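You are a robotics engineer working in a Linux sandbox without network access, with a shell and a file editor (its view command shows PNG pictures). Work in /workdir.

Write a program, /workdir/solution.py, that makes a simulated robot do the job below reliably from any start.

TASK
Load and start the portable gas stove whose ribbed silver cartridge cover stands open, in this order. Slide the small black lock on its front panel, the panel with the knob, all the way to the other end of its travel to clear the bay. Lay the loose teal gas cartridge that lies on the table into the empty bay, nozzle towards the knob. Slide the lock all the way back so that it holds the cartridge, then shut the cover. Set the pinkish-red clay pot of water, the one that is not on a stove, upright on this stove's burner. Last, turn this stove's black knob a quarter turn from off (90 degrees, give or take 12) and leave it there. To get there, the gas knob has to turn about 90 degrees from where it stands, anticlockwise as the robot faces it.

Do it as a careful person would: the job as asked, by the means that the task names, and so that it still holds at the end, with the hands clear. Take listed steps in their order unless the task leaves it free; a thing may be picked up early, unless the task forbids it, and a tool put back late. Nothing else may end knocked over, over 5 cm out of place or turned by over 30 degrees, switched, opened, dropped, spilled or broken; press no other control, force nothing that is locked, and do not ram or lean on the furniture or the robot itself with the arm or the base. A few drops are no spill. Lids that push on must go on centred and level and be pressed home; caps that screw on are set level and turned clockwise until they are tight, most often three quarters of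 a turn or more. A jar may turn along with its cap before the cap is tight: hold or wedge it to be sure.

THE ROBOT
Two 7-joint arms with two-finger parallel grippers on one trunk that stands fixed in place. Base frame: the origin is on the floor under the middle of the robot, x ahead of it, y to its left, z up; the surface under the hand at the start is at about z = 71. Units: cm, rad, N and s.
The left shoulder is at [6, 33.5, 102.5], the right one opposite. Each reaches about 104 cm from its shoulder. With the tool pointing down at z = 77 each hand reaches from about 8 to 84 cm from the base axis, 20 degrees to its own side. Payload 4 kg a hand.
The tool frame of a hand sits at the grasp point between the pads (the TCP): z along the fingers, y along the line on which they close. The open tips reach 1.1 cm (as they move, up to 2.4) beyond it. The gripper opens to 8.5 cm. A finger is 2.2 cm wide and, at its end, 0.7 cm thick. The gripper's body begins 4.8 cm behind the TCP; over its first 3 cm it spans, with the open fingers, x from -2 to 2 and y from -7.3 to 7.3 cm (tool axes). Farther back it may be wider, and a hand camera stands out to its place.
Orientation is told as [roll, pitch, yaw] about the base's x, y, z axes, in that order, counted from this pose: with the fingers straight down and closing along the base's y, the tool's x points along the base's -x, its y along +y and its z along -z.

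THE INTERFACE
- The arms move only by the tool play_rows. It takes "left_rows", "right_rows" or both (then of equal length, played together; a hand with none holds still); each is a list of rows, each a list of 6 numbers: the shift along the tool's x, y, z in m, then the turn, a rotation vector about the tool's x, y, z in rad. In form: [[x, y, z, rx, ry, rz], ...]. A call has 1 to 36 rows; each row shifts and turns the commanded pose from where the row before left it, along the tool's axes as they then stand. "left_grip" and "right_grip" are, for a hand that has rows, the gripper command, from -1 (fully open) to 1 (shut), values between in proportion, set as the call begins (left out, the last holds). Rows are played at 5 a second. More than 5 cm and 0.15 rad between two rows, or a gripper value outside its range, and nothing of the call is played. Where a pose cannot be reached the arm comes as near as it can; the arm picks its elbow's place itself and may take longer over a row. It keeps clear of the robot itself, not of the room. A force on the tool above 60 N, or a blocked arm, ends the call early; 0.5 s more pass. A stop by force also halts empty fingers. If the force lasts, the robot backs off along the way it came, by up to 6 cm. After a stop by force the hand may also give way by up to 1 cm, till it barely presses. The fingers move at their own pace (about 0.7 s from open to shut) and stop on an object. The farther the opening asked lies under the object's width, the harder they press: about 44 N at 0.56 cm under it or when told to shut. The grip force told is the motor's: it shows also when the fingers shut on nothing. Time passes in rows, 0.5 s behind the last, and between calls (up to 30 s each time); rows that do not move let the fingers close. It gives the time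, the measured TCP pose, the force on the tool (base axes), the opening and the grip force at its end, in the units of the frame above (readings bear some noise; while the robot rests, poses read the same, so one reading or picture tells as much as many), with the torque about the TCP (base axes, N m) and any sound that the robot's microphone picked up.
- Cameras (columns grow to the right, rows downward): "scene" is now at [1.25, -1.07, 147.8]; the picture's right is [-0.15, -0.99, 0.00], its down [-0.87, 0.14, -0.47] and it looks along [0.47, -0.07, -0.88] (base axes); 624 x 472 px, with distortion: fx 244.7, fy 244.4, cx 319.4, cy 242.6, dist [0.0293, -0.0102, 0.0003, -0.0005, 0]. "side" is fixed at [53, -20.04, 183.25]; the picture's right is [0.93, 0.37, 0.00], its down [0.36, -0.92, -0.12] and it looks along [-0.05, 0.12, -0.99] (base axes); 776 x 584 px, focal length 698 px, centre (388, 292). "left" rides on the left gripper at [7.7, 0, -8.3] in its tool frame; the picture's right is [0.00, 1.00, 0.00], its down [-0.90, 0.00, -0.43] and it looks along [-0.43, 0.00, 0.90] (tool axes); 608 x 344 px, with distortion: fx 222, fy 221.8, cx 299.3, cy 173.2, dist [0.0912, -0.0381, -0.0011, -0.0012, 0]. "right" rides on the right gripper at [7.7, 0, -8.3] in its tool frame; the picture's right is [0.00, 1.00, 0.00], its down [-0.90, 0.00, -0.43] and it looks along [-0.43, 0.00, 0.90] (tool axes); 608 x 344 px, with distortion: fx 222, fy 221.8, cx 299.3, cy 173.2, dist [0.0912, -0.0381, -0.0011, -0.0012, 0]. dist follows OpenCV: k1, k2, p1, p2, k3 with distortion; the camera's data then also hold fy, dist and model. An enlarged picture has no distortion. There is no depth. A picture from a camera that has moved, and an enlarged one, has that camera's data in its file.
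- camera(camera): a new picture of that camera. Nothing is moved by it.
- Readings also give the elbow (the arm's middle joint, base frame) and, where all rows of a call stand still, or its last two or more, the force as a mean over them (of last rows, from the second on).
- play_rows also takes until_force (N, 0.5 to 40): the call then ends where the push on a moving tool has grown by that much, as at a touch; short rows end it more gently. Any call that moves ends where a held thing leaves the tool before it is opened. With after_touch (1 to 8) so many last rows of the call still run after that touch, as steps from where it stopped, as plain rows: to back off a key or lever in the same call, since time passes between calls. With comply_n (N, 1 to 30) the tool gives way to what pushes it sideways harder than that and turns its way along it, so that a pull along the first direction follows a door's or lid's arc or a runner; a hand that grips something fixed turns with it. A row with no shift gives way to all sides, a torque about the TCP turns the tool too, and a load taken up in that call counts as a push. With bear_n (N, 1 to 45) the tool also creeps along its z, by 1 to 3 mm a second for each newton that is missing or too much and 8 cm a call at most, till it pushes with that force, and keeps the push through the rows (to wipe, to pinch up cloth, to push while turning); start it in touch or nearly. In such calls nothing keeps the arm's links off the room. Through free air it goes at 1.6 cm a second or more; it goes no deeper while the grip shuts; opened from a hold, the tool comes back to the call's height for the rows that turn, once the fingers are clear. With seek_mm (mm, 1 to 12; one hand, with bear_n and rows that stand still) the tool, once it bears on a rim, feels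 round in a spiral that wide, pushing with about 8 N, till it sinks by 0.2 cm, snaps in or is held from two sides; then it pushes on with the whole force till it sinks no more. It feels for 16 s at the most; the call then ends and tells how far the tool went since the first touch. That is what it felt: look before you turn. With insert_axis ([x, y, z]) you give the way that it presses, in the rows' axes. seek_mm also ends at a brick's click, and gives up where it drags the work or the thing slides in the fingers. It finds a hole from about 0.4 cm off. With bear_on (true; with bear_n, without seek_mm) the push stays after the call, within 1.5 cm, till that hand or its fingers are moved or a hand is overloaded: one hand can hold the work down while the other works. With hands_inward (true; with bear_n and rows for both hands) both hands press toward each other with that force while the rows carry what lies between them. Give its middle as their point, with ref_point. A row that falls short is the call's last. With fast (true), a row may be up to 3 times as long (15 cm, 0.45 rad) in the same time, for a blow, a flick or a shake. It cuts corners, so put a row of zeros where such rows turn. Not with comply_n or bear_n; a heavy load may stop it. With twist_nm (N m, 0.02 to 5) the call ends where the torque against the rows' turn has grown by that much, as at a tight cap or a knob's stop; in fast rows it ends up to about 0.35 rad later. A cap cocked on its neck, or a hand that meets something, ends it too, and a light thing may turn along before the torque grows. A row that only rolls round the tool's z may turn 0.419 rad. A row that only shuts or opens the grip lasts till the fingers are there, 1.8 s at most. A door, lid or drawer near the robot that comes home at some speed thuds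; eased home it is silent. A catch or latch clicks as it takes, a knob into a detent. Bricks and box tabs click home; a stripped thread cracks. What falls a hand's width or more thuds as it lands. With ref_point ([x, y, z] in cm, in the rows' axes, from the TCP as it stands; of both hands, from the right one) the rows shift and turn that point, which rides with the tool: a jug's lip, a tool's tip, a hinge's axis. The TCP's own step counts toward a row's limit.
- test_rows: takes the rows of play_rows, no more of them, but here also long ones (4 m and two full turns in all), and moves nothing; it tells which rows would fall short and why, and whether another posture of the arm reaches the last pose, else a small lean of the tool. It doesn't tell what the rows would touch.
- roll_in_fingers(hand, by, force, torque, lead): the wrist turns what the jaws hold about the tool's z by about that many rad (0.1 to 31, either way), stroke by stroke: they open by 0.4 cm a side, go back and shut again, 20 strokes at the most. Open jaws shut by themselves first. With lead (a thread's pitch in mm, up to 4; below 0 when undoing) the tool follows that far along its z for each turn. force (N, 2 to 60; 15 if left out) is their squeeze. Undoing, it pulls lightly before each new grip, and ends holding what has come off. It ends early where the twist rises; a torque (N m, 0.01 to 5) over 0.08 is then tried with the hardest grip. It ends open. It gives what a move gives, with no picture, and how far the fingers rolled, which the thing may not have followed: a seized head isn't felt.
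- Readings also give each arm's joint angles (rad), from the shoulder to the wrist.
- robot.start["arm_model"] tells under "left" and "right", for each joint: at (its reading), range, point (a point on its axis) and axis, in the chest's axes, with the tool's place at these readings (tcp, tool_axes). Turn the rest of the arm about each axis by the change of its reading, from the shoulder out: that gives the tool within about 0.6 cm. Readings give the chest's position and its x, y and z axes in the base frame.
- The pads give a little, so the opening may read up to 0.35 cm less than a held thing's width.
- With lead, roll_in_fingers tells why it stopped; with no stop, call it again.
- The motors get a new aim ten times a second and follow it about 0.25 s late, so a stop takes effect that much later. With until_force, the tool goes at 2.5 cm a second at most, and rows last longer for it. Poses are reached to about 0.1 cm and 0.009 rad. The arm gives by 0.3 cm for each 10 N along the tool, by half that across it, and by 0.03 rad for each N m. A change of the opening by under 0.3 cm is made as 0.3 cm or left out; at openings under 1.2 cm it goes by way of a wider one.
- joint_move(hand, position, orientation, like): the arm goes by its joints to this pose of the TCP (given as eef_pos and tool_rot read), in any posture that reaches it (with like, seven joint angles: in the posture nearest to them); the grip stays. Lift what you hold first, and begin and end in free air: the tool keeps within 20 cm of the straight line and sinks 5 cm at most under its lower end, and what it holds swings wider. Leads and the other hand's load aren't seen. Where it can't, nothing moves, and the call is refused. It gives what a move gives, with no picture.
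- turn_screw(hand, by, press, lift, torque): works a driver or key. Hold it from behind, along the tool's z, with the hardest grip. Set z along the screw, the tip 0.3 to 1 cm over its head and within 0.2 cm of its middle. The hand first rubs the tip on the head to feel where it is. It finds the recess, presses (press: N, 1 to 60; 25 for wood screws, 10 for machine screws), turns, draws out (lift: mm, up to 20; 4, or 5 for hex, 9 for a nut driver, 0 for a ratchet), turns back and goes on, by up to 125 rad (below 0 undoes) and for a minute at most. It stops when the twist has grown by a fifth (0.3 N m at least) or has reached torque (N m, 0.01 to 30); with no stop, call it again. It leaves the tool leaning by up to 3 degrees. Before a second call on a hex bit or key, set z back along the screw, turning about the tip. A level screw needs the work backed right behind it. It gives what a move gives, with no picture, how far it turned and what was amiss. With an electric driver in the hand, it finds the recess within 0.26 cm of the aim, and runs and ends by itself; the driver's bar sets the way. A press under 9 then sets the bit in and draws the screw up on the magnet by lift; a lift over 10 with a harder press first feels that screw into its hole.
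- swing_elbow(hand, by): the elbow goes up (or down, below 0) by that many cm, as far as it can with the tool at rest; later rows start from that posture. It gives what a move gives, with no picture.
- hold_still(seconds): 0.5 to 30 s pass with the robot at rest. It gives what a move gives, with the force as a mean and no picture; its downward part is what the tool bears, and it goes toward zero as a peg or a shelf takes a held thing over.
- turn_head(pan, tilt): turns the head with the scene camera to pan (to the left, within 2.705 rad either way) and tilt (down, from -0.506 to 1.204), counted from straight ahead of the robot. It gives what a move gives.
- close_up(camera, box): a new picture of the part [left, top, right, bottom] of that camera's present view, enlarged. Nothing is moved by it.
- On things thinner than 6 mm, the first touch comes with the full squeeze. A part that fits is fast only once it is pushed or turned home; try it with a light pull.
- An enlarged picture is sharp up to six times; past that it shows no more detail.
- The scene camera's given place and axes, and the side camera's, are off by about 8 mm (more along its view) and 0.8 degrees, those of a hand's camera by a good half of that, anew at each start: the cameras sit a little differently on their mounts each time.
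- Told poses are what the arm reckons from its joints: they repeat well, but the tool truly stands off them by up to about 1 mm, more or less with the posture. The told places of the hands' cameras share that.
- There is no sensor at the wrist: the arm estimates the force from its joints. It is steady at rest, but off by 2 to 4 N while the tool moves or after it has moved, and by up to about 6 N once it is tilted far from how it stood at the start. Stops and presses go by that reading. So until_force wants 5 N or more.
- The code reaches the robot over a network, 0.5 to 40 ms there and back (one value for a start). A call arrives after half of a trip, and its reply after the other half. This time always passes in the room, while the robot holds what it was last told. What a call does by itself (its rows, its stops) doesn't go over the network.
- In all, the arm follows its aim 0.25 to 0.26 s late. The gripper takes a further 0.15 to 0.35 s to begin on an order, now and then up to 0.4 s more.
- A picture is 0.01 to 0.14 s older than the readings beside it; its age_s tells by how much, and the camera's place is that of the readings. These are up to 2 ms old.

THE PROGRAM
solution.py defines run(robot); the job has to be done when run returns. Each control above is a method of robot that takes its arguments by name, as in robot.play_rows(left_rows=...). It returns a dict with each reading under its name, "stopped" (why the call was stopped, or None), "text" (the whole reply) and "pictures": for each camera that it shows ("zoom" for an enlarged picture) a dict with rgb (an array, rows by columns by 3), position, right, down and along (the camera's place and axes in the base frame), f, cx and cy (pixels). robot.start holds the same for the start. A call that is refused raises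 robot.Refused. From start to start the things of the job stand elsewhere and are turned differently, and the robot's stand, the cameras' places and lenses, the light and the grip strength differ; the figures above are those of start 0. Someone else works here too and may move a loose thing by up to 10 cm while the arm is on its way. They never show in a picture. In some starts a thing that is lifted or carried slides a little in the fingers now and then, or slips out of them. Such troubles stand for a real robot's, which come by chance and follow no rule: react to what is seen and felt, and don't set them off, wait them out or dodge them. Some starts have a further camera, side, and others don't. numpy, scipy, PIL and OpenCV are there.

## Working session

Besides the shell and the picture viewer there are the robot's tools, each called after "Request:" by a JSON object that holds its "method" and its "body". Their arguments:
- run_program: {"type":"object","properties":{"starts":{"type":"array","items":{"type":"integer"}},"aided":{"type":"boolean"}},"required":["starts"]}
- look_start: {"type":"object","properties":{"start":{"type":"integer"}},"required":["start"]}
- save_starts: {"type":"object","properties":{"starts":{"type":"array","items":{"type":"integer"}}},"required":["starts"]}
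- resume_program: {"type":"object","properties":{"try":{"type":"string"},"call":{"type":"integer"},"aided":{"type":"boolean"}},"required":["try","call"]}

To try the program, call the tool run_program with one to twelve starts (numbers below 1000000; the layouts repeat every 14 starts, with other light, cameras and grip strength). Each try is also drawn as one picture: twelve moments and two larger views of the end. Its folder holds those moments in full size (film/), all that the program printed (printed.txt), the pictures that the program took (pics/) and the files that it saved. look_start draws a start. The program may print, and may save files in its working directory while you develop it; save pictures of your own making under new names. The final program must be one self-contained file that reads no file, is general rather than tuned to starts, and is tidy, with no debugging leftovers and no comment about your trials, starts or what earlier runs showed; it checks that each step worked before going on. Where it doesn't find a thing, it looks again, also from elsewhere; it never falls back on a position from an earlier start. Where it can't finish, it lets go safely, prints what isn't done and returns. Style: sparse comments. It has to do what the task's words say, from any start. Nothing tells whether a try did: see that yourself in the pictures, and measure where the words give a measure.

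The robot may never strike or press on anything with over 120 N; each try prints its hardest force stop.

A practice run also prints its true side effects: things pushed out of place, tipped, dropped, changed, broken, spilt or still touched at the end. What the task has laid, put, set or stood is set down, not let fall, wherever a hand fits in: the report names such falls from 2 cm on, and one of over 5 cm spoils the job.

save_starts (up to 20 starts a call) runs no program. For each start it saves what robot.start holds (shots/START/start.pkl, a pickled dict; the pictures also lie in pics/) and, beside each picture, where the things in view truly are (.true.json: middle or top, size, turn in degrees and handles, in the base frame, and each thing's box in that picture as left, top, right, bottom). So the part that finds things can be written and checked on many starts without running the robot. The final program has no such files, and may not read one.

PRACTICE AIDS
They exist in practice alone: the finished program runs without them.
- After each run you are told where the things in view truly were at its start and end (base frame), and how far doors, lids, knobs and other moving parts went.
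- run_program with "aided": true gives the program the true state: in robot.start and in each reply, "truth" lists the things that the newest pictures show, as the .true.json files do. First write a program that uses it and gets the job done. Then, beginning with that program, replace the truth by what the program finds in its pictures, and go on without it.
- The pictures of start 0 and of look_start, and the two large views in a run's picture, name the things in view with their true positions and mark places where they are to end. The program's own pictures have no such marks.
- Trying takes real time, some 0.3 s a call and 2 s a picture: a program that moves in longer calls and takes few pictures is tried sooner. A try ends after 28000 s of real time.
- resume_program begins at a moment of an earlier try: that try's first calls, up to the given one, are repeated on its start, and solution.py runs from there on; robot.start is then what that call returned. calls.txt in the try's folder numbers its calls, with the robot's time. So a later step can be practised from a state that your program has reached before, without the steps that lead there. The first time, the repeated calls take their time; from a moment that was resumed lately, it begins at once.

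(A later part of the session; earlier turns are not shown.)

```bash
cd /workdir && for s in 303 311 102 307; do echo "-- $s"; W=140 ./lg 057_start$s "== grasp_cartridge" 400 | sed '/== load_cartridge/,$d' | python -c "
import sys,re
best=0
for l in sys.stdin:
    l=l.rstrip()
    if 'fit_pose' in l: best=max(best,float(l.split()[-1][:-1])); continue
    if 'in_hand' in l: print(l,best)
    elif 'uf: 7' in l or 'left the' in l or 'cartridge=' in l or 'g -0.6' in l: print(l)
    best=0
"; done | cut -c1-135
```

```text
-- 303
 55.7 #46   camera right cartridge=([52.9, -16.9, 77.2], -90.0, 90)
 55.7 #46 == cartridge_in_hand [2.27 0.02 0.81 | -180.0 -0.4 -0.1] 0.98
 58.6 #48   camera right cartridge=([52.8, -16.9, 89.4], -90.0, 90)
 58.6 #48 == cartridge_in_hand [2.25 0.00 0.82 | -180.0 -0.3 -0.1] 0.95
 61.8 #50   camera right cartridge=([51.1, 1.3, 90.9], -80.0, 105)
 61.8 #50 == cartridge_in_hand [2.26 0.04 0.76 | -180.0 -0.2 -0.1] 0.86
 64.0 #52   camera right cartridge=([51.1, 2.4, 85.6], -80.0, 105)
 64.0 #52 == cartridge_in_hand [2.27 0.03 0.78 | -180.0 -0.0 -0.1] 0.95
 69.2 #54   rows 13 {uf: 7} [53.0, 3.68, 79.73] F [-1.0, 0.1, 0.3] w 6.43 STOP 11 touch
 70.3 #55   rows 1 {g -0.61} [52.94, 3.63, 79.74] F [0.3, -1.6, 0.9] w 6.83
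 76.7 #60   camera right lock=-0.0 cartridge=([51.2, 4.6, 76.2], -86.0, 90)
-- 311
 55.0 #46   camera right cartridge=([47.8, -12.0, 77.2], -90.0, 90)
 55.0 #46 == cartridge_in_hand [2.23 -0.03 0.88 | 180.0 -1.0 0.0] 0.96
 57.9 #48   camera right cartridge=([47.8, -12.0, 89.3], -90.0, 90)
 57.9 #48 == cartridge_in_hand [2.27 -0.05 0.83 | -180.0 0.3 0.1] 0.92
 61.1 #50   camera right cartridge=([45.9, 6.2, 90.8], -80.0, 104)
 61.1 #50 == cartridge_in_hand [2.16 0.03 1.22 | -180.0 -1.6 -0.0] 0.81
 63.3 #52   camera right cartridge=([45.8, 7.1, 85.9], -81.0, 103)
 63.3 #52 == cartridge_in_hand [2.32 -0.02 0.91 | 180.0 1.4 -0.0] 0.94
 69.0 #54   rows 14 {uf: 7} [47.92, 8.69, 79.7] F [0.2, 1.6, -4.7] w 6.45 STOP 13 touch
 70.2 #55   rows 1 {g -0.61} [47.84, 8.71, 79.76] F [0.5, 1.1, -3.0] w 6.87
 76.5 #60   camera right lock=0.0 cartridge=([46.4, 8.9, 76.2], -85.0, 90)
-- 102
 53.7 #46   camera right cartridge=([52.8, -17.0, 77.2], -90.0, 90)
 53.7 #46 == cartridge_in_hand [2.19 -0.02 0.80 | 180.0 -1.5 0.0] 0.93
 56.2 #47   rows 8  [55.15, -17.04, 90.4] F [0.5, -0.5, 0.4] w 5.41 STOP 8 held thing left the tool; the commanded pose is now the hear
 62.6 #52   camera right cartridge=([54.4, -17.6, 74.3], -90.0, 90)
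 77.8 #64   camera right cartridge=([54.5, -17.6, 77.3], -90.0, 90)
 77.8 #64 == cartridge_in_hand [2.18 -0.02 0.89 | 180.0 0.1 -0.2] 0.98
 80.5 #66   camera right cartridge=([54.4, -17.6, 89.4], -90.0, 90)
 80.5 #66 == cartridge_in_hand [2.18 -0.03 0.88 | 180.0 0.3 -0.2] 0.94
 83.7 #68   camera right cartridge=([51.2, 1.3, 90.8], -79.0, 105)
 83.7 #68 == cartridge_in_hand [2.18 0.01 0.85 | 180.0 0.5 -0.1] 0.8
 85.8 #70   camera right cartridge=([51.1, 2.4, 85.7], -79.0, 105)
 85.8 #70 == cartridge_in_hand [2.16 0.01 0.85 | -180.0 0.5 -0.2] 1.0
 91.0 #72   rows 13 {uf: 7} [52.84, 3.64, 79.7] F [-0.9, -0.9, -3.2] w 6.53 STOP 13 touch
 92.4 #73   rows 1 {g -0.61} [52.88, 3.62, 79.75] F [-0.1, -2.7, -0.1] w 6.93
 98.9 #78   camera right cartridge=([51.3, 4.6, 76.2], -86.0, 90)
-- 307
 56.0 #47   camera right cartridge=([57.8, -17.0, 77.2], -90.0, 90)
 56.0 #47 == cartridge_in_hand [2.21 -0.02 0.89 | -180.0 -0.5 -0.2] 0.92
 58.8 #49   camera right cartridge=([57.8, -17.1, 89.5], -90.0, 90)
 58.8 #49 == cartridge_in_hand [2.26 0.01 0.85 | -180.0 -0.4 -0.2] 0.94
 61.8 #51   camera right cartridge=([56.1, 1.2, 90.8], -80.0, 105)
 61.8 #51 == cartridge_in_hand [2.10 -0.03 0.92 | -180.0 -2.6 -0.2] 0.89
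 63.8 #53   camera right cartridge=([56.0, 2.2, 85.7], -80.0, 102)
 63.8 #53 == cartridge_in_hand [2.26 -0.02 0.88 | -180.0 -0.2 -0.2] 0.92
 68.6 #55   rows 14 {uf: 7} [58.01, 3.34, 80.68] F [0.6, 1.3, -1.4] w 6.43 STOP 10 touch
 70.1 #56   rows 5 {uf: 7} [58.0, 3.65, 79.67] F [2.8, 2.9, -1.0] w 6.43 STOP 4 touch
 71.6 #57   rows 1 {g -0.61} [58.0, 3.72, 79.63] F [2.5, 0.2, -0.5] w 6.8
 77.9 #62   camera right cartridge=([56.6, 4.6, 76.2], -86.0, 90)
```

```bash
cd /workdir; ls; wc -l src/*.py; cat build.sh; cat src/b_act.py | sed -n 1,420p
```

```text
build.sh
dev
exp.sh
lg
pics
runs
shots
solution.py
src
start0
  439 src/a_see.py
  813 src/b_act.py
   55 src/z_dev.py
 1307 total
cd /workdir
if [ "$1" = final ]; then cat src/a_see.py src/b_act.py > solution.py; else cat src/a_see.py src/b_act.py src/z_dev.py > solution.py; fi
python -c "import solution" && wc -l solution.py


# ---------------------------------------------------------------- the arm

STILL = [0.0] * 6


class Unfinished(Exception):
    pass


class Blocked(Unfinished):
    pass


def back(pose, length):
    return pose @ at(z=-length)


def raised(pose, height):
    return at(z=max(0.0, height - pose[2, 3])) @ pose


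def by_tips(pose, opening):
    """The TCP's pose that puts the fingertips at this one."""
    return back(pose, fingertip(opening))


def wrist_turn(pose):
    """The hand's turn about the vertical, counted so that the wrist's stop lies at both ends."""
    return (heading(pose[:, 1]) + 210) % 360 - 300


def stretch(pose):
    """How far the wrist is from the right shoulder."""
    return norm(back(pose, 31)[:3, 3] - SHOULDER)


def row(start, end):
    step = inv(start) @ end
    return [*(step[:3, 3] / 100).tolist(), *Rotation.from_matrix(step[:3, :3]).as_rotvec().tolist()]


def rows_along(path):
    return [row(start, end) for start, end in zip(path, path[1:])]


def legs(start, poses):
    """Start and end of each leg through the poses; long turns go round the wrist's stop."""
    for pose in poses:
        swing = wrist_turn(pose) - wrist_turn(start)
        if abs(swing) > 140:
            halfway = turn("z", swing / 2) @ start
            halfway[:3, 3] = (start + pose)[:3, 3] / 2
            yield start, halfway
            start = halfway
        yield start, pose
        start = pose


def eased(start, end, speed):
    """Poses from start to end, one a row, setting off and arriving gently."""
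    change = np.array(row(start, end))
    change = np.r_[100 * change[:3], np.degrees(change[3:])]
    rows = max(norm(change[:3]) * 5 / speed, norm(change[3:]) / min(7.5, 1.5 + 0.4 * speed))
    count = int(np.clip(np.ceil(rows * np.pi / 2), 1, 34))
    return [start @ nudge(change * (1 - np.cos(np.pi * k / count)) / 2) for k in range(1, count + 1)]


class Arm:
    def __init__(self, robot, side):
        self.robot, self.side, self.reading = robot, side, robot.start
        self.held_width = 0.0

    @property
    def pose(self):
        angles = np.degrees(self.reading[f"{self.side}_tool_rot"])
        return at(*self.reading[f"{self.side}_eef_pos"]) @ turn("xyz", angles) @ DOWN

    @property
    def opening(self):
        return self.reading[f"{self.side}_gripper_width"]

    @property
    def holding(self):
        return self.opening > max(0.25, self.held_width - 0.6)

    def view(self):
        return View(self.robot.camera(camera=self.side)["pictures"][self.side], self.pose)

    def play(self, rows, opening=None, **options):
        if opening is not None:
            options[f"{self.side}_grip"] = float(np.clip(1 - 2 * opening / WIDE_OPEN, -1, 1))
        self.reading = self.robot.play_rows(**{f"{self.side}_rows": rows}, **options)

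    def grip(self, opening):
        self.play([STILL], opening)
        self.held_width = self.opening

    def move(self, *poses, speed=22.0, **options):
        """Goes through the poses at up to speed cm/s; tells whether it got to the last."""
        path = [self.pose]
        for start, end in legs(path[0], poses):
            path += eased(start, end, speed)
        rows = rows_along(path) + [STILL]
        for first in range(0, len(rows), 36):
            self.play(rows[first:first + 36], **options)
            if self.reading["stopped"]:
                return False
        return distance(self.pose, poses[-1]) < 2 and angle_between(self.pose, poses[-1]) < 5

    def reach(self, *poses, **options):
        if not self.move(*poses, **options):
            raise Blocked(self.reading["stopped"] or "a pose is out of the arm's reach")

    def lower(self, pose, **options):
        """Feels its way to a pose, past one early stop; tells whether it came near."""
        for _ in range(2):
            self.move(pose, **options)
            if distance(self.pose, pose) < 1.3:
                return True
        return False

    def can_reach(self, *poses):
        rows = [row(*leg) for leg in legs(self.pose, poses)]
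        return "every row is in reach" in self.robot.test_rows(**{f"{self.side}_rows": rows})["text"]

    def swing(self, pose, **options):
        """Goes to a pose in free air, by the joints where the straight way fails."""
        if not self.can_reach(pose):
            angles = Rotation.from_matrix(pose[:3, :3] @ DOWN[:3, :3]).as_euler("xyz")
            try:
                self.reading = self.robot.joint_move(hand=self.side, position=pose[:3, 3].tolist(),
                                                     orientation=angles.tolist(), like=ELBOW_UP)
            except self.robot.Refused as reason:
                raise Blocked(reason) from None
        self.reach(pose, **options)


# ---------------------------------------------------------------- the job

SHOULDER = np.array([6.0, -33.5, 102.5])
ELBOW_UP = [0.0, 0.8, -0.8, 1.3, 0.6, 1.2, 2.2]
LONGEST_STRETCH = 70.5
LIFTING_RANGE, GRIPPING_RANGE = 78.0, 90.0
CLEAR_HEIGHT = 23.0
KNOB_GRIPPABLE = 62
LOCK_OPENING, POT_OPENING, KNOB_OPENING = 2.7, 3.8, 5.8
LEFT_ASIDE = at(35, 45, 112) @ DOWN
RIGHT_ASIDE = at(50, -36, 103) @ DOWN
GUARD_VIEW = at(-10, 15, 27) @ turn("x", 10) @ DOWN
OVERVIEW = at(-10, 3, 25) @ turn("x", 6) @ DOWN
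HIGH_FRONT_VIEW = at(-20, 8, 24) @ turn("y", -12) @ DOWN
FRONT_VIEW = at(-20.5, 4, 14) @ turn("y", -22) @ DOWN
CARTRIDGE_GRIP = at(-2.2, 0, 0.9) @ turn("x", 180)


def aimed(target, away, slant, yaw=0.0):
    """The tool's pose that shows the target from away cm off and slant degrees off the vertical."""
    camera = at(7.7, 0, -8.3) @ turn("y", -25.5)
    return at(*target) @ turn("z", yaw) @ turn("y", -slant) @ DOWN @ at(z=-away) @ inv(camera)


def viewpoint(target, away):
    """The steepest view of the target that the arm reaches."""
    yaw = min(heading(target - SHOULDER), 10)
    poses = [aimed(target, away, slant, yaw) for slant in range(15, 61, 5)]
    return next((pose for pose in poses if stretch(pose) < 68), poses[-1])


def hand_points(opening):
    """Points that fill the jaws, the gripper's body and its camera, in the tool frame."""
    half, tip = opening / 2, fingertip(opening)
    points = [grid(np.arange(2, 10), np.arange(-4.5, 4.6, 0.5), [-7, -9, -11]).reshape(-1, 3)]
    for rise in np.arange(0, 12, 0.5):
        depth = 1.1 if rise < 4 else 2
        outer = min(half + 0.7 + 0.2 * rise + 0.7 * max(0, rise - 3.5), 7.3)
        ys = np.linspace(-outer, outer, int(4 * outer) + 3)
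        points.append(grid(np.linspace(-depth, depth, 7), ys, [tip - rise]).reshape(-1, 3))
    return np.vstack(points)


def crowding(points, stove, cover_turn, pot):
    """A measure of how much these points press on the table, the stove and the pot."""
    (front, rear), (right, left) = GUARD_X, GUARD_Y
    body = [((-999, -999, -99), (999, 999, 0)), ((front, HINGE[1], 0), (rear, left, 5)),
            ((-6.5, 10.7, 0), (6.5, 23.7, BURNER[2])),
            ((-16, HINGE[1], 0), (-9.5, right, 8.5)), ((11.7, HINGE[1], 0), (rear, right, 8.5))]
    body += [((x - 0.3, right, 0), (x + 0.3, left, GUARD_TOP)) for x in GUARD_X]
    body += [((front, y - 0.3, 0), (rear, y + 0.3, GUARD_TOP)) for y in GUARD_Y]
    cover = [((-10, *HINGE[1:]), (12, -3.6, COVER_TOP)), ((-10, HINGE[1], 8.4), (12, 4.5, COVER_TOP))]
    gaps = []
    for frame, boxes in ((stove, body), (stove @ cover_frame(cover_turn), cover)):
        local = moved(inv(frame), points)
        gaps += [np.maximum(low - local, local - high).max(1) for low, high in boxes]
    if pot is not None:
        x, y, z = moved(inv(pot), points).T
        gaps.append(np.maximum(np.hypot(x, y) - 7.4 - 0.5 * z, z - POT_RIM))
    return np.sqrt(np.sum(np.maximum(0.6 - np.min(gaps, axis=0), 0))) / 3


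def pot_grips(pot, bearings, lean, pitches):
    """Grips on the pot's wall that are clear of the ears and within reach, the easiest first.

    The pot's weight would pry a deeper grip open, and a shallower one leaves no room for a slide.
    """
    grips = []
    for bearing, pitch in product(bearings, pitches):
        off_ear = abs((bearing - heading(pot[:, 0]) + 90) % 180 - 90)
        wall = at(*pot[:3, 3]) @ turn("z", bearing) @ at(8.8, 0, POT_RIM - 2.1)
        grip = wall @ turn("yxz", [-pitch, lean, 90]) @ DOWN
        cost = (abs(pitch) / 5 + abs(bearing + 130) / 30
                + max(0, 60 - off_ear) / 10 + max(0, stretch(grip) - 66) / 2)
        if off_ear > EAR_HALF_ANGLE + 14 and stretch(grip) < LONGEST_STRETCH:
            grips.append((cost, bearing, grip))
    return [entry[1:] for entry in sorted(grips, key=lambda entry: entry[0])]


def outreach(points):
    return norm(points[..., :2] - SHOULDER[:2], axis=-1)


class Job:
    def __init__(self, robot):
        self.robot = robot
        self.arm = Arm(robot, "right")
        self.mount = np.eye(4)
        self.table = TABLE_ABOUT
        self.stove = self.rim = self.overview = self.pot_nearby = None
        self.taken_from = None
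        self.tried = []

    # ---- letting go

    def let_go(self):
        (_, opening), self.taken_from = self.taken_from, None
        self.arm.grip(opening)
        self.arm.move(back(self.arm.pose, 9), speed=10)

    def put_back(self):
        """Sets what the hand holds down where it was taken."""
        grip, height = self.taken_from[0], self.table + CLEAR_HEIGHT
        if self.arm.holding and norm((self.arm.pose - grip)[:2, 3]) > 4:
            self.arm.move(raised(self.arm.pose, height), raised(grip, height), speed=12)
        if self.arm.holding:
            self.arm.lower(at(z=-0.3) @ grip, speed=4, until_force=10)
        self.let_go()

    @contextmanager
    def attempt(self):
        """Ends an attempt in which the arm is blocked, and puts back whatever is still held."""
        try:
            yield
        except Blocked as trouble:
            print(f"Interrupted: {trouble}")
        if self.taken_from is not None:
            self.put_back()

    # ---- looking

    def look(self):
        view = self.arm.view()
        view.correct(self.mount)
        view.hide_fingers(self.arm.opening)
        return view

    def travel(self, pose, **options):
        """Takes the empty hand to a pose, over the top of the stove."""
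        height = self.table + CLEAR_HEIGHT
        if self.arm.pose[2, 3] < height - 2:
            self.arm.move(raised(self.arm.pose, height))
        self.arm.swing(raised(pose, height), **options)
        if pose[2, 3] < height:
            self.arm.reach(pose)

    def look_from(self, pose):
        self.travel(pose, opening=WIDE_OPEN)
        return self.look()

    def survey(self):
        """Views of the table: by the head, then with the hand out of its way, then by the hand."""
        def scene():
            return View(self.robot.camera(camera="scene")["pictures"]["scene"])

        yield scene()
        self.travel(RIGHT_ASIDE)
        for pan in (-0.5, 0.5, 0.0):
            self.robot.turn_head(pan=pan, tilt=0.95)
            yield scene()
        for y in (-30, 0, 20):
            yield self.look_from(aimed((62, y, self.table), 48, 35))

    def calibrate(self):
        for y in (0, 12, 24):
            self.arm.swing(at(y=y) @ RIGHT_ASIDE, opening=WIDE_OPEN)
            views, openings = [], []
            for opening in (WIDE_OPEN, 2.2):
                self.arm.grip(opening)
                views.append(self.arm.view())
                openings.append(self.arm.opening)
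            self.mount, support = mount_by_pads(views, openings)
            if support > 0.7:
                return
        raise Unfinished("the hand camera does not show the fingers")

    def find_stove(self):
        for view in self.survey():
            guess = spot_stove(view, at(60, -15, self.table), 50, range(-45, 46, 3))
            with suppress(Blocked):
                if guess is not None and self.measure_stove(guess):
                    return
        raise Unfinished("the stove was not found")

    def measure_stove(self, rough):
        views = [self.look_from(rough @ pose) for pose in (GUARD_VIEW, HIGH_FRONT_VIEW)]
        eye = (inv(rough) @ views[0].pose)[:3, 3]
        for height in sorted(range(-8, 9), key=abs):
            guess = spot_stove(views[0], rough @ at(z=height), 12, range(-12, 13, 2), eye)
            if guess is None:
                continue
            guess, support = fit_pose([(view, stove_outline) for view in views], guess, [1, 1, 1, 0, 0, 2])
            if support > 0.5:
                break
        else:
            return False
        views.append(self.look_from(guess @ FRONT_VIEW))
        stove, twist, support = fit_stove_and_mount(views, guess)
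        if support < 0.5:
            return False
        self.stove, self.table, self.mount = stove, stove[2, 3], twist @ self.mount
        self.rim = stove
        self.rim, _ = self.view_from_above()
        return True

    def view_from_above(self):
        self.overview = self.look_from(self.stove @ OVERVIEW)
        return fit_pose([(self.overview, stove_outline)], self.rim, [1, 1, 0, 0, 0, 2], reaches=(14, 8, 4, 3))

    def view_from_front(self):
        view = self.look_from(self.stove @ FRONT_VIEW)
        stove, support = fit_pose([(view, stove_outline)], self.stove, [0.5, 0.5, 0.03, 0, 0, 1],
                                  reaches=(14, 8, 4, 3))
        if support > 0.6:
            self.stove = stove
        return view

    def inspect(self):
        """Looks at the stove from above, and measures it anew if its loose wind guard has moved."""
        rim, support = self.view_from_above()
        if support < 0.4 or distance(rim, self.rim) > 1.2:
            if not self.measure_stove(self.stove):
                self.find_stove()
        elif distance(rim, self.rim) > 0.3 or angle_between(rim, self.rim) > 1:
            self.view_from_front()
            self.rim, _ = self.view_from_above()

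    def prepare(self):
        Arm(self.robot, "left").move(LEFT_ASIDE)
        self.robot.turn_head(pan=0.0, tilt=0.95)
        self.calibrate()
        self.find_stove()

    # ---- the lock

    def push_lock(self, start, end):
        """Moves the tab with the fingers astride it."""
        def astride(y):
            return by_tips(self.stove @ at(-14.4, y, 5.2) @ turn("y", -38) @ DOWN, LOCK_OPENING)

        self.travel(back(astride(start), 4.5), opening=LOCK_OPENING)
        if self.arm.move(astride(start), speed=5, until_force=8):
            self.arm.move(astride(end), speed=5, until_force=14)
            self.arm.move(self.arm.pose @ at(y=0.6 * np.sign(start - end)), speed=5)
        self.arm.move(back(self.arm.pose, 4.5), speed=12)

    def slide_lock(self, goal):
        way = np.sign(goal - (LOCK_HOLDING + LOCK_CLEAR) / 2)
        for attempt in range(5):
            place = lock_place(self.overview, self.stove)
            if place is not None and way * (goal - place) < 0.3:
                return
            if place is not None:
                with self.attempt():
                    self.push_lock(place, goal + way * (0.95 + 0.15 * attempt))
            self.inspect()
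        raise Unfinished("the lock did not reach the end of its travel")

    # ---- the cartridge

    def see_cartridge(self, views, guess):
        """The cartridge's pose where the views show it lying near the guess, and their support."""
        sightings = [(view, label_outline) for view in views]
        pose, support = fit_pose(sightings, guess, [1, 1, 1.5, 0, 10, 4], reaches=(12, 8, 5, 3, 3))
        yaw = turn("z", heading(pose[:, 0]))
        if pose[2, 3] > self.table + CARTRIDGE_RADIUS + 1.5:
            return at(*pose[:3, 3]) @ yaw @ turn("y", -np.degrees(np.arcsin(pose[2, 0]))), support
        flat = at(*pose[:2, 3], self.table + CARTRIDGE_RADIUS) @ yaw
        return fit_pose(sightings, flat, [1, 1, 0.1, 0, 0, 4], reaches=(6, 3, 3))

    def view_cartridge(self, near, eye):
        """Looks for the cartridge on the line from the eye to this place on the table."""
        away, heights = 34, [CARTRIDGE_RADIUS]
        higher = near + (eye - near) * 6 / (eye - near)[2]
        if min(self.clearance(near), self.clearance(higher)) < 5:
            near, away, heights = higher, 41, np.arange(CARTRIDGE_RADIUS, 17, 2)
        foot = np.r_[near[:2], self.table]
        views = [self.look_from(viewpoint(foot + (4, 0, 0), away))]
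        self.pot_nearby = self.see_pot(views[0], foot, 24)
        guesses = [spot_cartridge(views[0], foot + (0, 0, z), 18) for z in heights]
        fits = [self.see_cartridge(views, guess @ at(along))
                for guess in guesses if guess is not None for along in (0, -1.5, 1.5)]
        pose, support = max(fits, key=lambda entry: entry[1], default=(None, 0))
        if support > 0.35 and pose[2, 3] > self.table + 4:
            views.append(self.look_from(at(*pose[:3, 3]) @ turn("x", 22) @ aimed((0, 0, 0), 31, 0)))
            pose, support = self.see_cartridge(views, pose)
        return nozzle_forward(views[0], pose) if support > 0.45 else None

    def find_cartridge(self):
        for view in chain([self.overview], self.survey()):
            guess = spot_cartridge(view, (60, -15, self.table + CARTRIDGE_RADIUS), 60)
```

```bash
cd /workdir; sed -n 420,830p src/b_act.py
```

```text
            guess = spot_cartridge(view, (60, -15, self.table + CARTRIDGE_RADIUS), 60)
            if guess is None or outreach(guess[:3, 3]) > GRIPPING_RANGE:
                continue
            with suppress(Blocked):
                pose = self.view_cartridge(guess[:3, 3], view.pose[:3, 3])
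                if pose is not None:
                    return pose
        return self.view_cartridge(*moved(self.stove, [(0, 8, 0), (0, 8, 99)]))

    def cartridge_still_there(self, cartridge):
        pose, support = fit_pose([(self.look(), label_outline)], cartridge, [1, 1, 0.1, 0, 0, 4],
                                 reaches=(12, 6, 3, 3))
        return pose if support > 0.4 and distance(pose, cartridge) < 0.7 else None

    def cartridge_in_hand(self):
        """The held cartridge's pose in the tool frame, or None."""
        if not self.arm.holding:
            return None
        view, pivot = self.look(), at(CARTRIDGE_GRIP[0, 3])
        sightings = [(view, label_outline), (view, lambda eye: label_ends(eye)[1:])]
        shifts = [at(along) for along in (0, 0.9, -1.2)]
        shifts += [pivot @ turn("y", sag) @ inv(pivot) for sag in (15, 30)]
        fits = [fit_pose(sightings, view.tool @ inv(CARTRIDGE_GRIP) @ shift,
                         [1, 0.03, 0.7, 0, 6, 0.15], reaches=reaches)
                for shift in shifts for reaches in ((30, 15, 6, 4), (8, 4, 4))]
        pose, support = max(fits, key=lambda entry: entry[1])
        return inv(view.tool) @ pose if support > 0.55 else None

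    def grasp_cartridge(self, cartridge, hold, opening):
        self.tried.append(cartridge @ hold)
        self.travel(back(cartridge @ hold, 10), opening=opening)
        cartridge = self.cartridge_still_there(cartridge)
        if cartridge is None:
            return False
        grip = cartridge @ hold
        if not self.arm.move(grip, speed=8, until_force=10):
            self.arm.move(back(grip, 10))
            return False
        self.arm.grip(0)
        self.taken_from = grip, opening
        return 5.6 < self.arm.opening < 6.8

    def hindrance(self, grip, hand, cover_turn):
        """Grows with what is in this grip's way, and with each time that it has failed."""
        tried = sum(distance(grip, old) < 1 and angle_between(grip, old) < 8 for old in self.tried)
        return crowding(moved(grip, hand), self.stove, cover_turn, self.pot_nearby) + 0.3 * tried ** 2

    def shift_cartridge(self, cartridge):
        """Brings a cartridge that lies awkwardly to the table beside the stove, nozzle forward."""
        beside = self.stove @ at(2, -23, CARTRIDGE_RADIUS) @ turn("z", 180)
        height = cartridge[2, 3] - self.table - CARTRIDGE_RADIUS
        choices, cover_turn = [], 0 if self.cover_shut() or height > COVER_TOP - 0.5 else COVER_OPEN
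        for rise, opening in [(0.3, WIDE_OPEN), (0.4, 7.5), (1.2, 7.5)] + [(2.5, 7.2)] * int(height < 1):
            points = hand_points(opening)
            for along, lean, flip in product((-7.5, -5.5, -3.5, 0, 3), range(-42, 43, 7), (0, 180)):
                upright = at(along, 0, rise) @ turn("xz", [180, flip])
                hold = turn("x", lean) @ upright
                grip = cartridge @ hold
                if -165 < wrist_turn(grip) < 25 and stretch(grip) < LONGEST_STRETCH:
                    cost = (abs(lean) / 200 + along ** 2 / 200 + rise ** 2 / 10 - opening / 8
                            + self.hindrance(grip, points, cover_turn))
                    choices.append((cost, rise, opening, hold, upright))
        for _, rise, opening, hold, upright in sorted(choices, key=lambda choice: choice[0])[:10]:
            grip = cartridge @ hold
            if self.arm.can_reach(back(grip, 10), grip):
                break
        else:
            raise Unfinished("the cartridge is out of reach")
        if not self.grasp_cartridge(cartridge, hold, opening):
            return
        if rise > 2:
            # Only the tips hold it, so it is drawn clear close above the table.
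            drawn = at(*-11 * grip[:2, 2])
            self.arm.reach(at(z=0.6) @ drawn @ grip, speed=6)
            self.taken_from = drawn @ cartridge @ upright, WIDE_OPEN
        else:
            self.arm.reach(back(grip, 3), speed=6)
            self.taken_from = beside @ upright, WIDE_OPEN

    def lies_well(self, cartridge):
        """Whether the cartridge is clear of the cover's swing and can be taken from above."""
        grip = cartridge @ CARTRIDGE_GRIP
        return (self.clearance(moved(cartridge, [(-10, 0, 0), (0, 0, 0), (8, 0, 0)])).min() > 9.5
                and self.hindrance(grip, hand_points(WIDE_OPEN), COVER_OPEN) < 0.35
                and -150 < wrist_turn(grip) < 25 and self.arm.can_reach(back(grip, 10), grip))

    def held_firmly(self):
        held, meant = self.cartridge_in_hand(), inv(CARTRIDGE_GRIP)
        return held is not None and distance(held, meant) < 1 and angle_between(held, meant) < 6

    def take_cartridge(self, cartridge):
        """Lifts it over the table, where it can still be put back if it slides in the fingers."""
        self.slide_lock(LOCK_CLEAR)
        if not self.grasp_cartridge(cartridge, CARTRIDGE_GRIP, WIDE_OPEN):
            return False
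        self.arm.reach(back(self.arm.pose, 3), speed=8)
        if not self.held_firmly():
            return False
        self.tried.clear()
        self.arm.reach(raised(self.arm.pose, self.table + GUARD_TOP + 6), speed=15)
        return self.held_firmly()

    def lay_cartridge(self):
        """Nose first, with the hand leaning away from the wind guard and above the bay's walls."""
        laid = (self.stove @ at(-9.1, -0.3, 4.2) @ turn("y", -14.5) @ turn("x", 20)
                @ turn("z", 180) @ at(-CARTRIDGE_HALF))
        upward = self.stove[:3, :3] @ (0, -0.2, 1)
        held = inv(CARTRIDGE_GRIP)
        for height in (13, 8):
            self.arm.reach(at(*height * upward) @ laid @ inv(held), speed=18)
            held = self.cartridge_in_hand()
            if held is None:
                return
        goal = laid @ inv(held)
        self.arm.reach(at(*6 * upward) @ goal, speed=8)
        if not self.arm.lower(goal, speed=4, until_force=7):
            self.arm.move(at(*10 * upward) @ goal, speed=8)
            return
        self.arm.grip(6.9)
        self.taken_from = None
        self.arm.move(at(*3 * upward) @ self.arm.pose, speed=4, until_force=10)
        self.arm.reach(at(*14 * upward) @ goal, speed=12)

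    def cartridge_seated(self):
        seat = self.stove @ at(*BAY_MIDDLE) @ turn("z", 180)
        pose, support = fit_pose([(self.overview, label_ends)], seat, [1, 0.3, 0, 0, 0, 1])
        return support > 0.65 and distance(pose, seat) < 1.0

    def load_cartridge(self):
        for _ in range(14):
            with self.attempt():
                cartridge = self.find_cartridge()
                if cartridge is not None and not self.lies_well(cartridge):
                    self.shift_cartridge(cartridge)
                elif self.cover_shut():
                    self.open_cover()
                elif cartridge is None:
                    raise Unfinished("the cartridge was not found within reach")
                elif self.take_cartridge(cartridge):
                    self.lay_cartridge()
            self.inspect()
            if self.cartridge_seated():
                return
        raise Unfinished("the cartridge does not lie in the bay")

    # ---- the cover

    def cover_shut(self):
        angle = cover_angle(self.overview, self.stove)
        return angle is not None and angle < 8

    def open_cover(self):
        """Should something knock the cover shut, a fingertip pressed on its front edge lifts it."""
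        def lifting(angle, gap=0.0):
            point = moved(cover_frame(angle), (-11.3, 1.5, COVER_TOP + gap))
            return by_tips(self.stove @ at(*point) @ turn("x", angle / 2) @ DOWN, 0)

        self.travel(lifting(0, 1.3), opening=0)
        self.arm.move(lifting(0, -0.8), speed=2, until_force=5)
        self.arm.play([STILL] * 3, bear_n=4)
        for angles in (np.zeros(9), np.linspace(0, 6, 11), np.linspace(6, 80, 37)):
            path = [lifting(angle) for angle in angles]
            self.arm.play(rows_along(path), bear_n=6, insert_axis=[-1, 0, 0])
            if distance(self.arm.pose, path[-1]) > 1.6:
                break
        self.arm.move(self.arm.pose @ at(1), self.arm.pose @ at(1, 0, -6), speed=6)

    def shut_cover(self):
        def pushing(angle, gap):
            point = moved(cover_frame(angle), (HINGE[0], 0.83, COVER_TOP + gap))
            return by_tips(self.stove @ at(*point) @ turn("x", 25 + 0.15 * angle) @ DOWN, 0)

        for attempt in range(3):
            with self.attempt():
                self.travel(pushing(COVER_OPEN, 2.5), opening=0)
                arc = [pushing(angle, 0.5) for angle in range(COVER_OPEN, 9, -10)]
                self.arm.move(*arc, speed=7, until_force=12)
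                self.arm.move(pushing(-4 - 2 * attempt, 0.5), speed=3, until_force=6)
            self.inspect()
            if self.cover_shut():
                return
        raise Unfinished("the cover is not shut")

    # ---- the pot

    def see_pot(self, view, near, span):
        guess = spot_pot(view, near, span)
        if guess is None:
            return None
        fits = [fit_pose([(view, pot_outline)], guess @ turn("z", yaw), [1.5, 1.5, 0.05, 0, 0, 15],
                         reaches=(12, 6, 3)) for yaw in range(0, 180, 20)]
        pose, support = max(fits, key=lambda entry: entry[1])
        return pose if support > 0.55 else None

    def view_pot(self, foot):
        return self.see_pot(self.look_from(viewpoint(foot + (4, 0, POT_RIM), 35)), foot, 16)

    def find_pot(self):
        for view in self.survey():
            guess = spot_pot(view, (60, -10, self.table), 48)
            with suppress(Blocked):
                pose = None if guess is None else self.view_pot(guess[:3, 3])
                if pose is not None:
                    return pose
        raise Unfinished("the pot was not found")

    def pot_still_there(self, pot):
        pose, support = fit_pose([(self.look(), pot_outline)], pot, [1, 1, 0.05, 0, 0, 2],
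                                 reaches=(16, 8, 4))
        return support > 0.4 and distance(pose, pot) < 1.2

    def pot_in_hand(self, held):
        """How the pot has shifted in the fingers since it was held so, in the tool frame, or None."""
        if not self.arm.holding:
            return None
        sightings, best = [(self.look(), pot_outline)], (0.5, None)
        for sag, slide in product((0, 8, 16, 24), (0, 1)):
            guess = np.array([0, 0, slide, sag, 0, 0])
            change, support = fit(sightings, lambda x, view: view.tool @ nudge(guess + x) @ held,
                                  [0.5, 0.3, 0.7, 6, 4, 2], reaches=(24, 12, 6, 3))
            if support > best[0]:
                best = support, nudge(guess + change)
            if support > 0.85:
                break
        return best[1]

    def clearance(self, points):
        """How far these points lie from the stove, seen from above."""
        local = moved(inv(self.stove), points)[..., :2]
        return norm(local - local.clip((GUARD_X[0], HINGE[1]), (GUARD_X[1], GUARD_Y[1])), axis=-1)

    def free_bearings(self, pot):
        """The sides of the pot where the hand has room; on the burner that is the guard's corner."""
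        if pot[2, 3] > self.table + 5:
            return heading(self.stove[:, 0]) + np.arange(-145, -124, 5)
        bearings = np.arange(-220, -59, 10)
        return bearings[self.clearance(pot[:3, 3] + 16 * around_z(bearings)) > 6]

    def take_pot(self, pot, grip):
        self.travel(back(grip, 9), opening=POT_OPENING)
        if not self.pot_still_there(pot):
            return False
        if not self.arm.move(grip, speed=6, until_force=9) or not self.pot_still_there(pot):
            self.arm.move(back(grip, 9), speed=12)
            return False
        self.arm.grip(0)
        self.taken_from = grip, POT_OPENING
        return True

    def tow_pot(self, pot):
        """The shoulder cannot lift the pot at full stretch; this slides it nearer over the table."""
        ticks = np.arange(-36, 37)
        shifts = grid(ticks, ticks, [0]).reshape(-1, 3)
        ways = pot[:3, 3] + np.linspace(0, 1, 12)[:, None, None] * shifts
        room = self.clearance(ways)
        good = (outreach(ways[-1]) < LIFTING_RANGE - 4) & (room[-1] > 17) & (room >= room[0].clip(0, 15)).all(0)
        shift = at(*min(shifts[good], key=norm, default=(0, -10, 0)))
        for _, grip in pot_grips(pot, self.free_bearings(pot), 23, range(-30, 46, 15))[:8]:
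            if self.arm.can_reach(back(grip, 9), grip, shift @ grip):
                break
        else:
            raise Unfinished("the pot is out of reach")
        if self.take_pot(pot, grip):
            self.arm.move(shift @ grip, speed=7)
            self.let_go()

    def carry_pot(self, pot):
        burner = moved(self.stove, BURNER)
        height = self.table + GUARD_TOP + 6
        for bearing, grip in pot_grips(pot, self.free_bearings(pot), 18.5, (-15, 0, 15))[:8]:
            corner = heading(self.stove[:, 0]) + np.clip(bearing, -140, -130)
            goal = at(*burner) @ turn("z", corner - bearing + heading(pot[:, 0]))
            route = [(at(z=2) @ pot, 3), (raised(pot, height), 9), (raised(goal, height), 13),
                     (at(z=3) @ goal, 6)]
            held = inv(grip) @ pot
            if self.arm.can_reach(back(grip, 9), grip, *[pose @ inv(held) for pose, _ in route],
                                  goal @ inv(held)):
                break
        else:
            raise Unfinished("the pot is out of reach")
        if not self.take_pot(pot, grip):
            return
        slid = np.eye(4)
        for index, (pose, speed) in enumerate(route):
            self.arm.reach(pose @ inv(slid @ held), speed=speed)
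            before, seen = slid, self.pot_in_hand(held)
            slid = before if seen is None else seen
            if angle_between(before, slid) > 4:
                self.arm.reach(pose @ inv(slid @ held), speed=6)
            if index < 2 and (seen is None or slid[2, 3] > 0.7):
                self.taken_from = pot @ inv(slid @ held), POT_OPENING
                return
        if self.arm.lower(at(z=-0.3) @ goal @ inv(slid @ held), speed=2, until_force=11):
            self.let_go()

    def set_pot(self):
        burner, pot = moved(self.stove, BURNER), None
        for _ in range(8):
            pot = self.find_pot() if pot is None else pot
            if outreach(pot[:3, 3]) > LIFTING_RANGE:
                with self.attempt():
                    self.tow_pot(pot)
                pot = None
                continue
            with self.attempt():
                self.carry_pot(pot)
            pot = self.view_pot(burner)
            if pot is not None and norm(pot[:3, 3] - burner) < 1.5:
                return
        raise Unfinished("the pot does not stand on the burner")

    # ---- the knob

    def read_knob(self):
        view = self.view_from_front()
        return knob_angle(view, self.stove)

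    def holding_knob(self, angle):
        fin = self.stove @ knob_frame(angle - 90) @ at(-15.4) @ turn("y", -15) @ DOWN
        return by_tips(fin @ at(z=1.3), KNOB_LENGTH)

    def push_knob(self, start):
        """The hand cannot follow the whole turn; a fingertip first tips the fin nearly level."""
        def pushing(angle, gap=0.6):
            point = moved(knob_frame(angle), (-15.6, -gap, 1.7))
            return by_tips(self.stove @ at(*point) @ turn("yx", [-15, 5]) @ DOWN @ at(y=-0.65), 0)

        self.travel(back(pushing(start, 1.5), 5), opening=0)
        if self.arm.move(pushing(start, 1.5), speed=6, until_force=8):
            self.arm.move(*[pushing(angle) for angle in np.linspace(start, 81, 9)], speed=4)
        self.arm.move(at(z=2) @ self.arm.pose, back(self.holding_knob(77), 4), speed=10)

    def twist_knob(self, angle):
        """Holds the fin by its ends, turns it through the igniter and back to a quarter turn."""
        if self.arm.move(self.holding_knob(angle), speed=6, until_force=10):
            self.arm.grip(0)
            if abs(self.arm.opening - KNOB_LENGTH) < 0.5:
                self.arm.move(self.holding_knob(97), self.holding_knob(92), speed=5)
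            self.arm.grip(KNOB_OPENING)
        self.arm.move(back(self.arm.pose, 6), speed=8)

    def turn_knob(self, angle):
        if angle < KNOB_GRIPPABLE:
            self.push_knob(max(angle, 0))
        else:
            self.travel(back(self.holding_knob(angle), 4))
        self.arm.grip(KNOB_OPENING)
        angle = knob_angle(self.look(), self.stove)
        if angle is not None and angle >= KNOB_GRIPPABLE:
            self.twist_knob(angle)

    def light(self):
        angle = self.read_knob()
        for _ in range(4):
            if angle is not None:
                with self.attempt():
                    self.turn_knob(angle)
            angle = self.read_knob()
            if angle is not None and abs(angle - 90) < 7 and self.burning():
                return
        raise Unfinished("the stove is not lit with its knob at a quarter turn")

    def burning(self):
        flame = moved(self.stove, (-3, BURNER[1], 8.5))
        for slant in (54, 50):
            view = self.look_from(aimed(flame, 33, slant, heading(self.stove[:, 0])))
            if flame_seen(view, self.stove) > 10:
                return True
        return False

    def stand_clear(self):
        if self.taken_from is not None:
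            self.put_back()
        self.arm.move(raised(self.arm.pose, self.table + CLEAR_HEIGHT))
        self.arm.move(RIGHT_ASIDE, opening=WIDE_OPEN)


def run(robot):
    job = Job(robot)
    steps = [("find the stove", job.prepare),
             ("slide the lock clear", lambda: job.slide_lock(LOCK_CLEAR)),
             ("lay the cartridge in the bay", job.load_cartridge),
             ("slide the lock back", lambda: job.slide_lock(LOCK_HOLDING)),
             ("shut the cover", job.shut_cover),
             ("set the pot on the burner", job.set_pot),
             ("turn the knob", job.light)]
    try:
        while steps:
            steps[0][1]()
            steps.pop(0)
        print("Done.")
    except (Unfinished, robot.Refused) as trouble:
        print(f"Stopped: {trouble}. Not done: {', '.join(name for name, _ in steps)}.")
    job.stand_clear()
```

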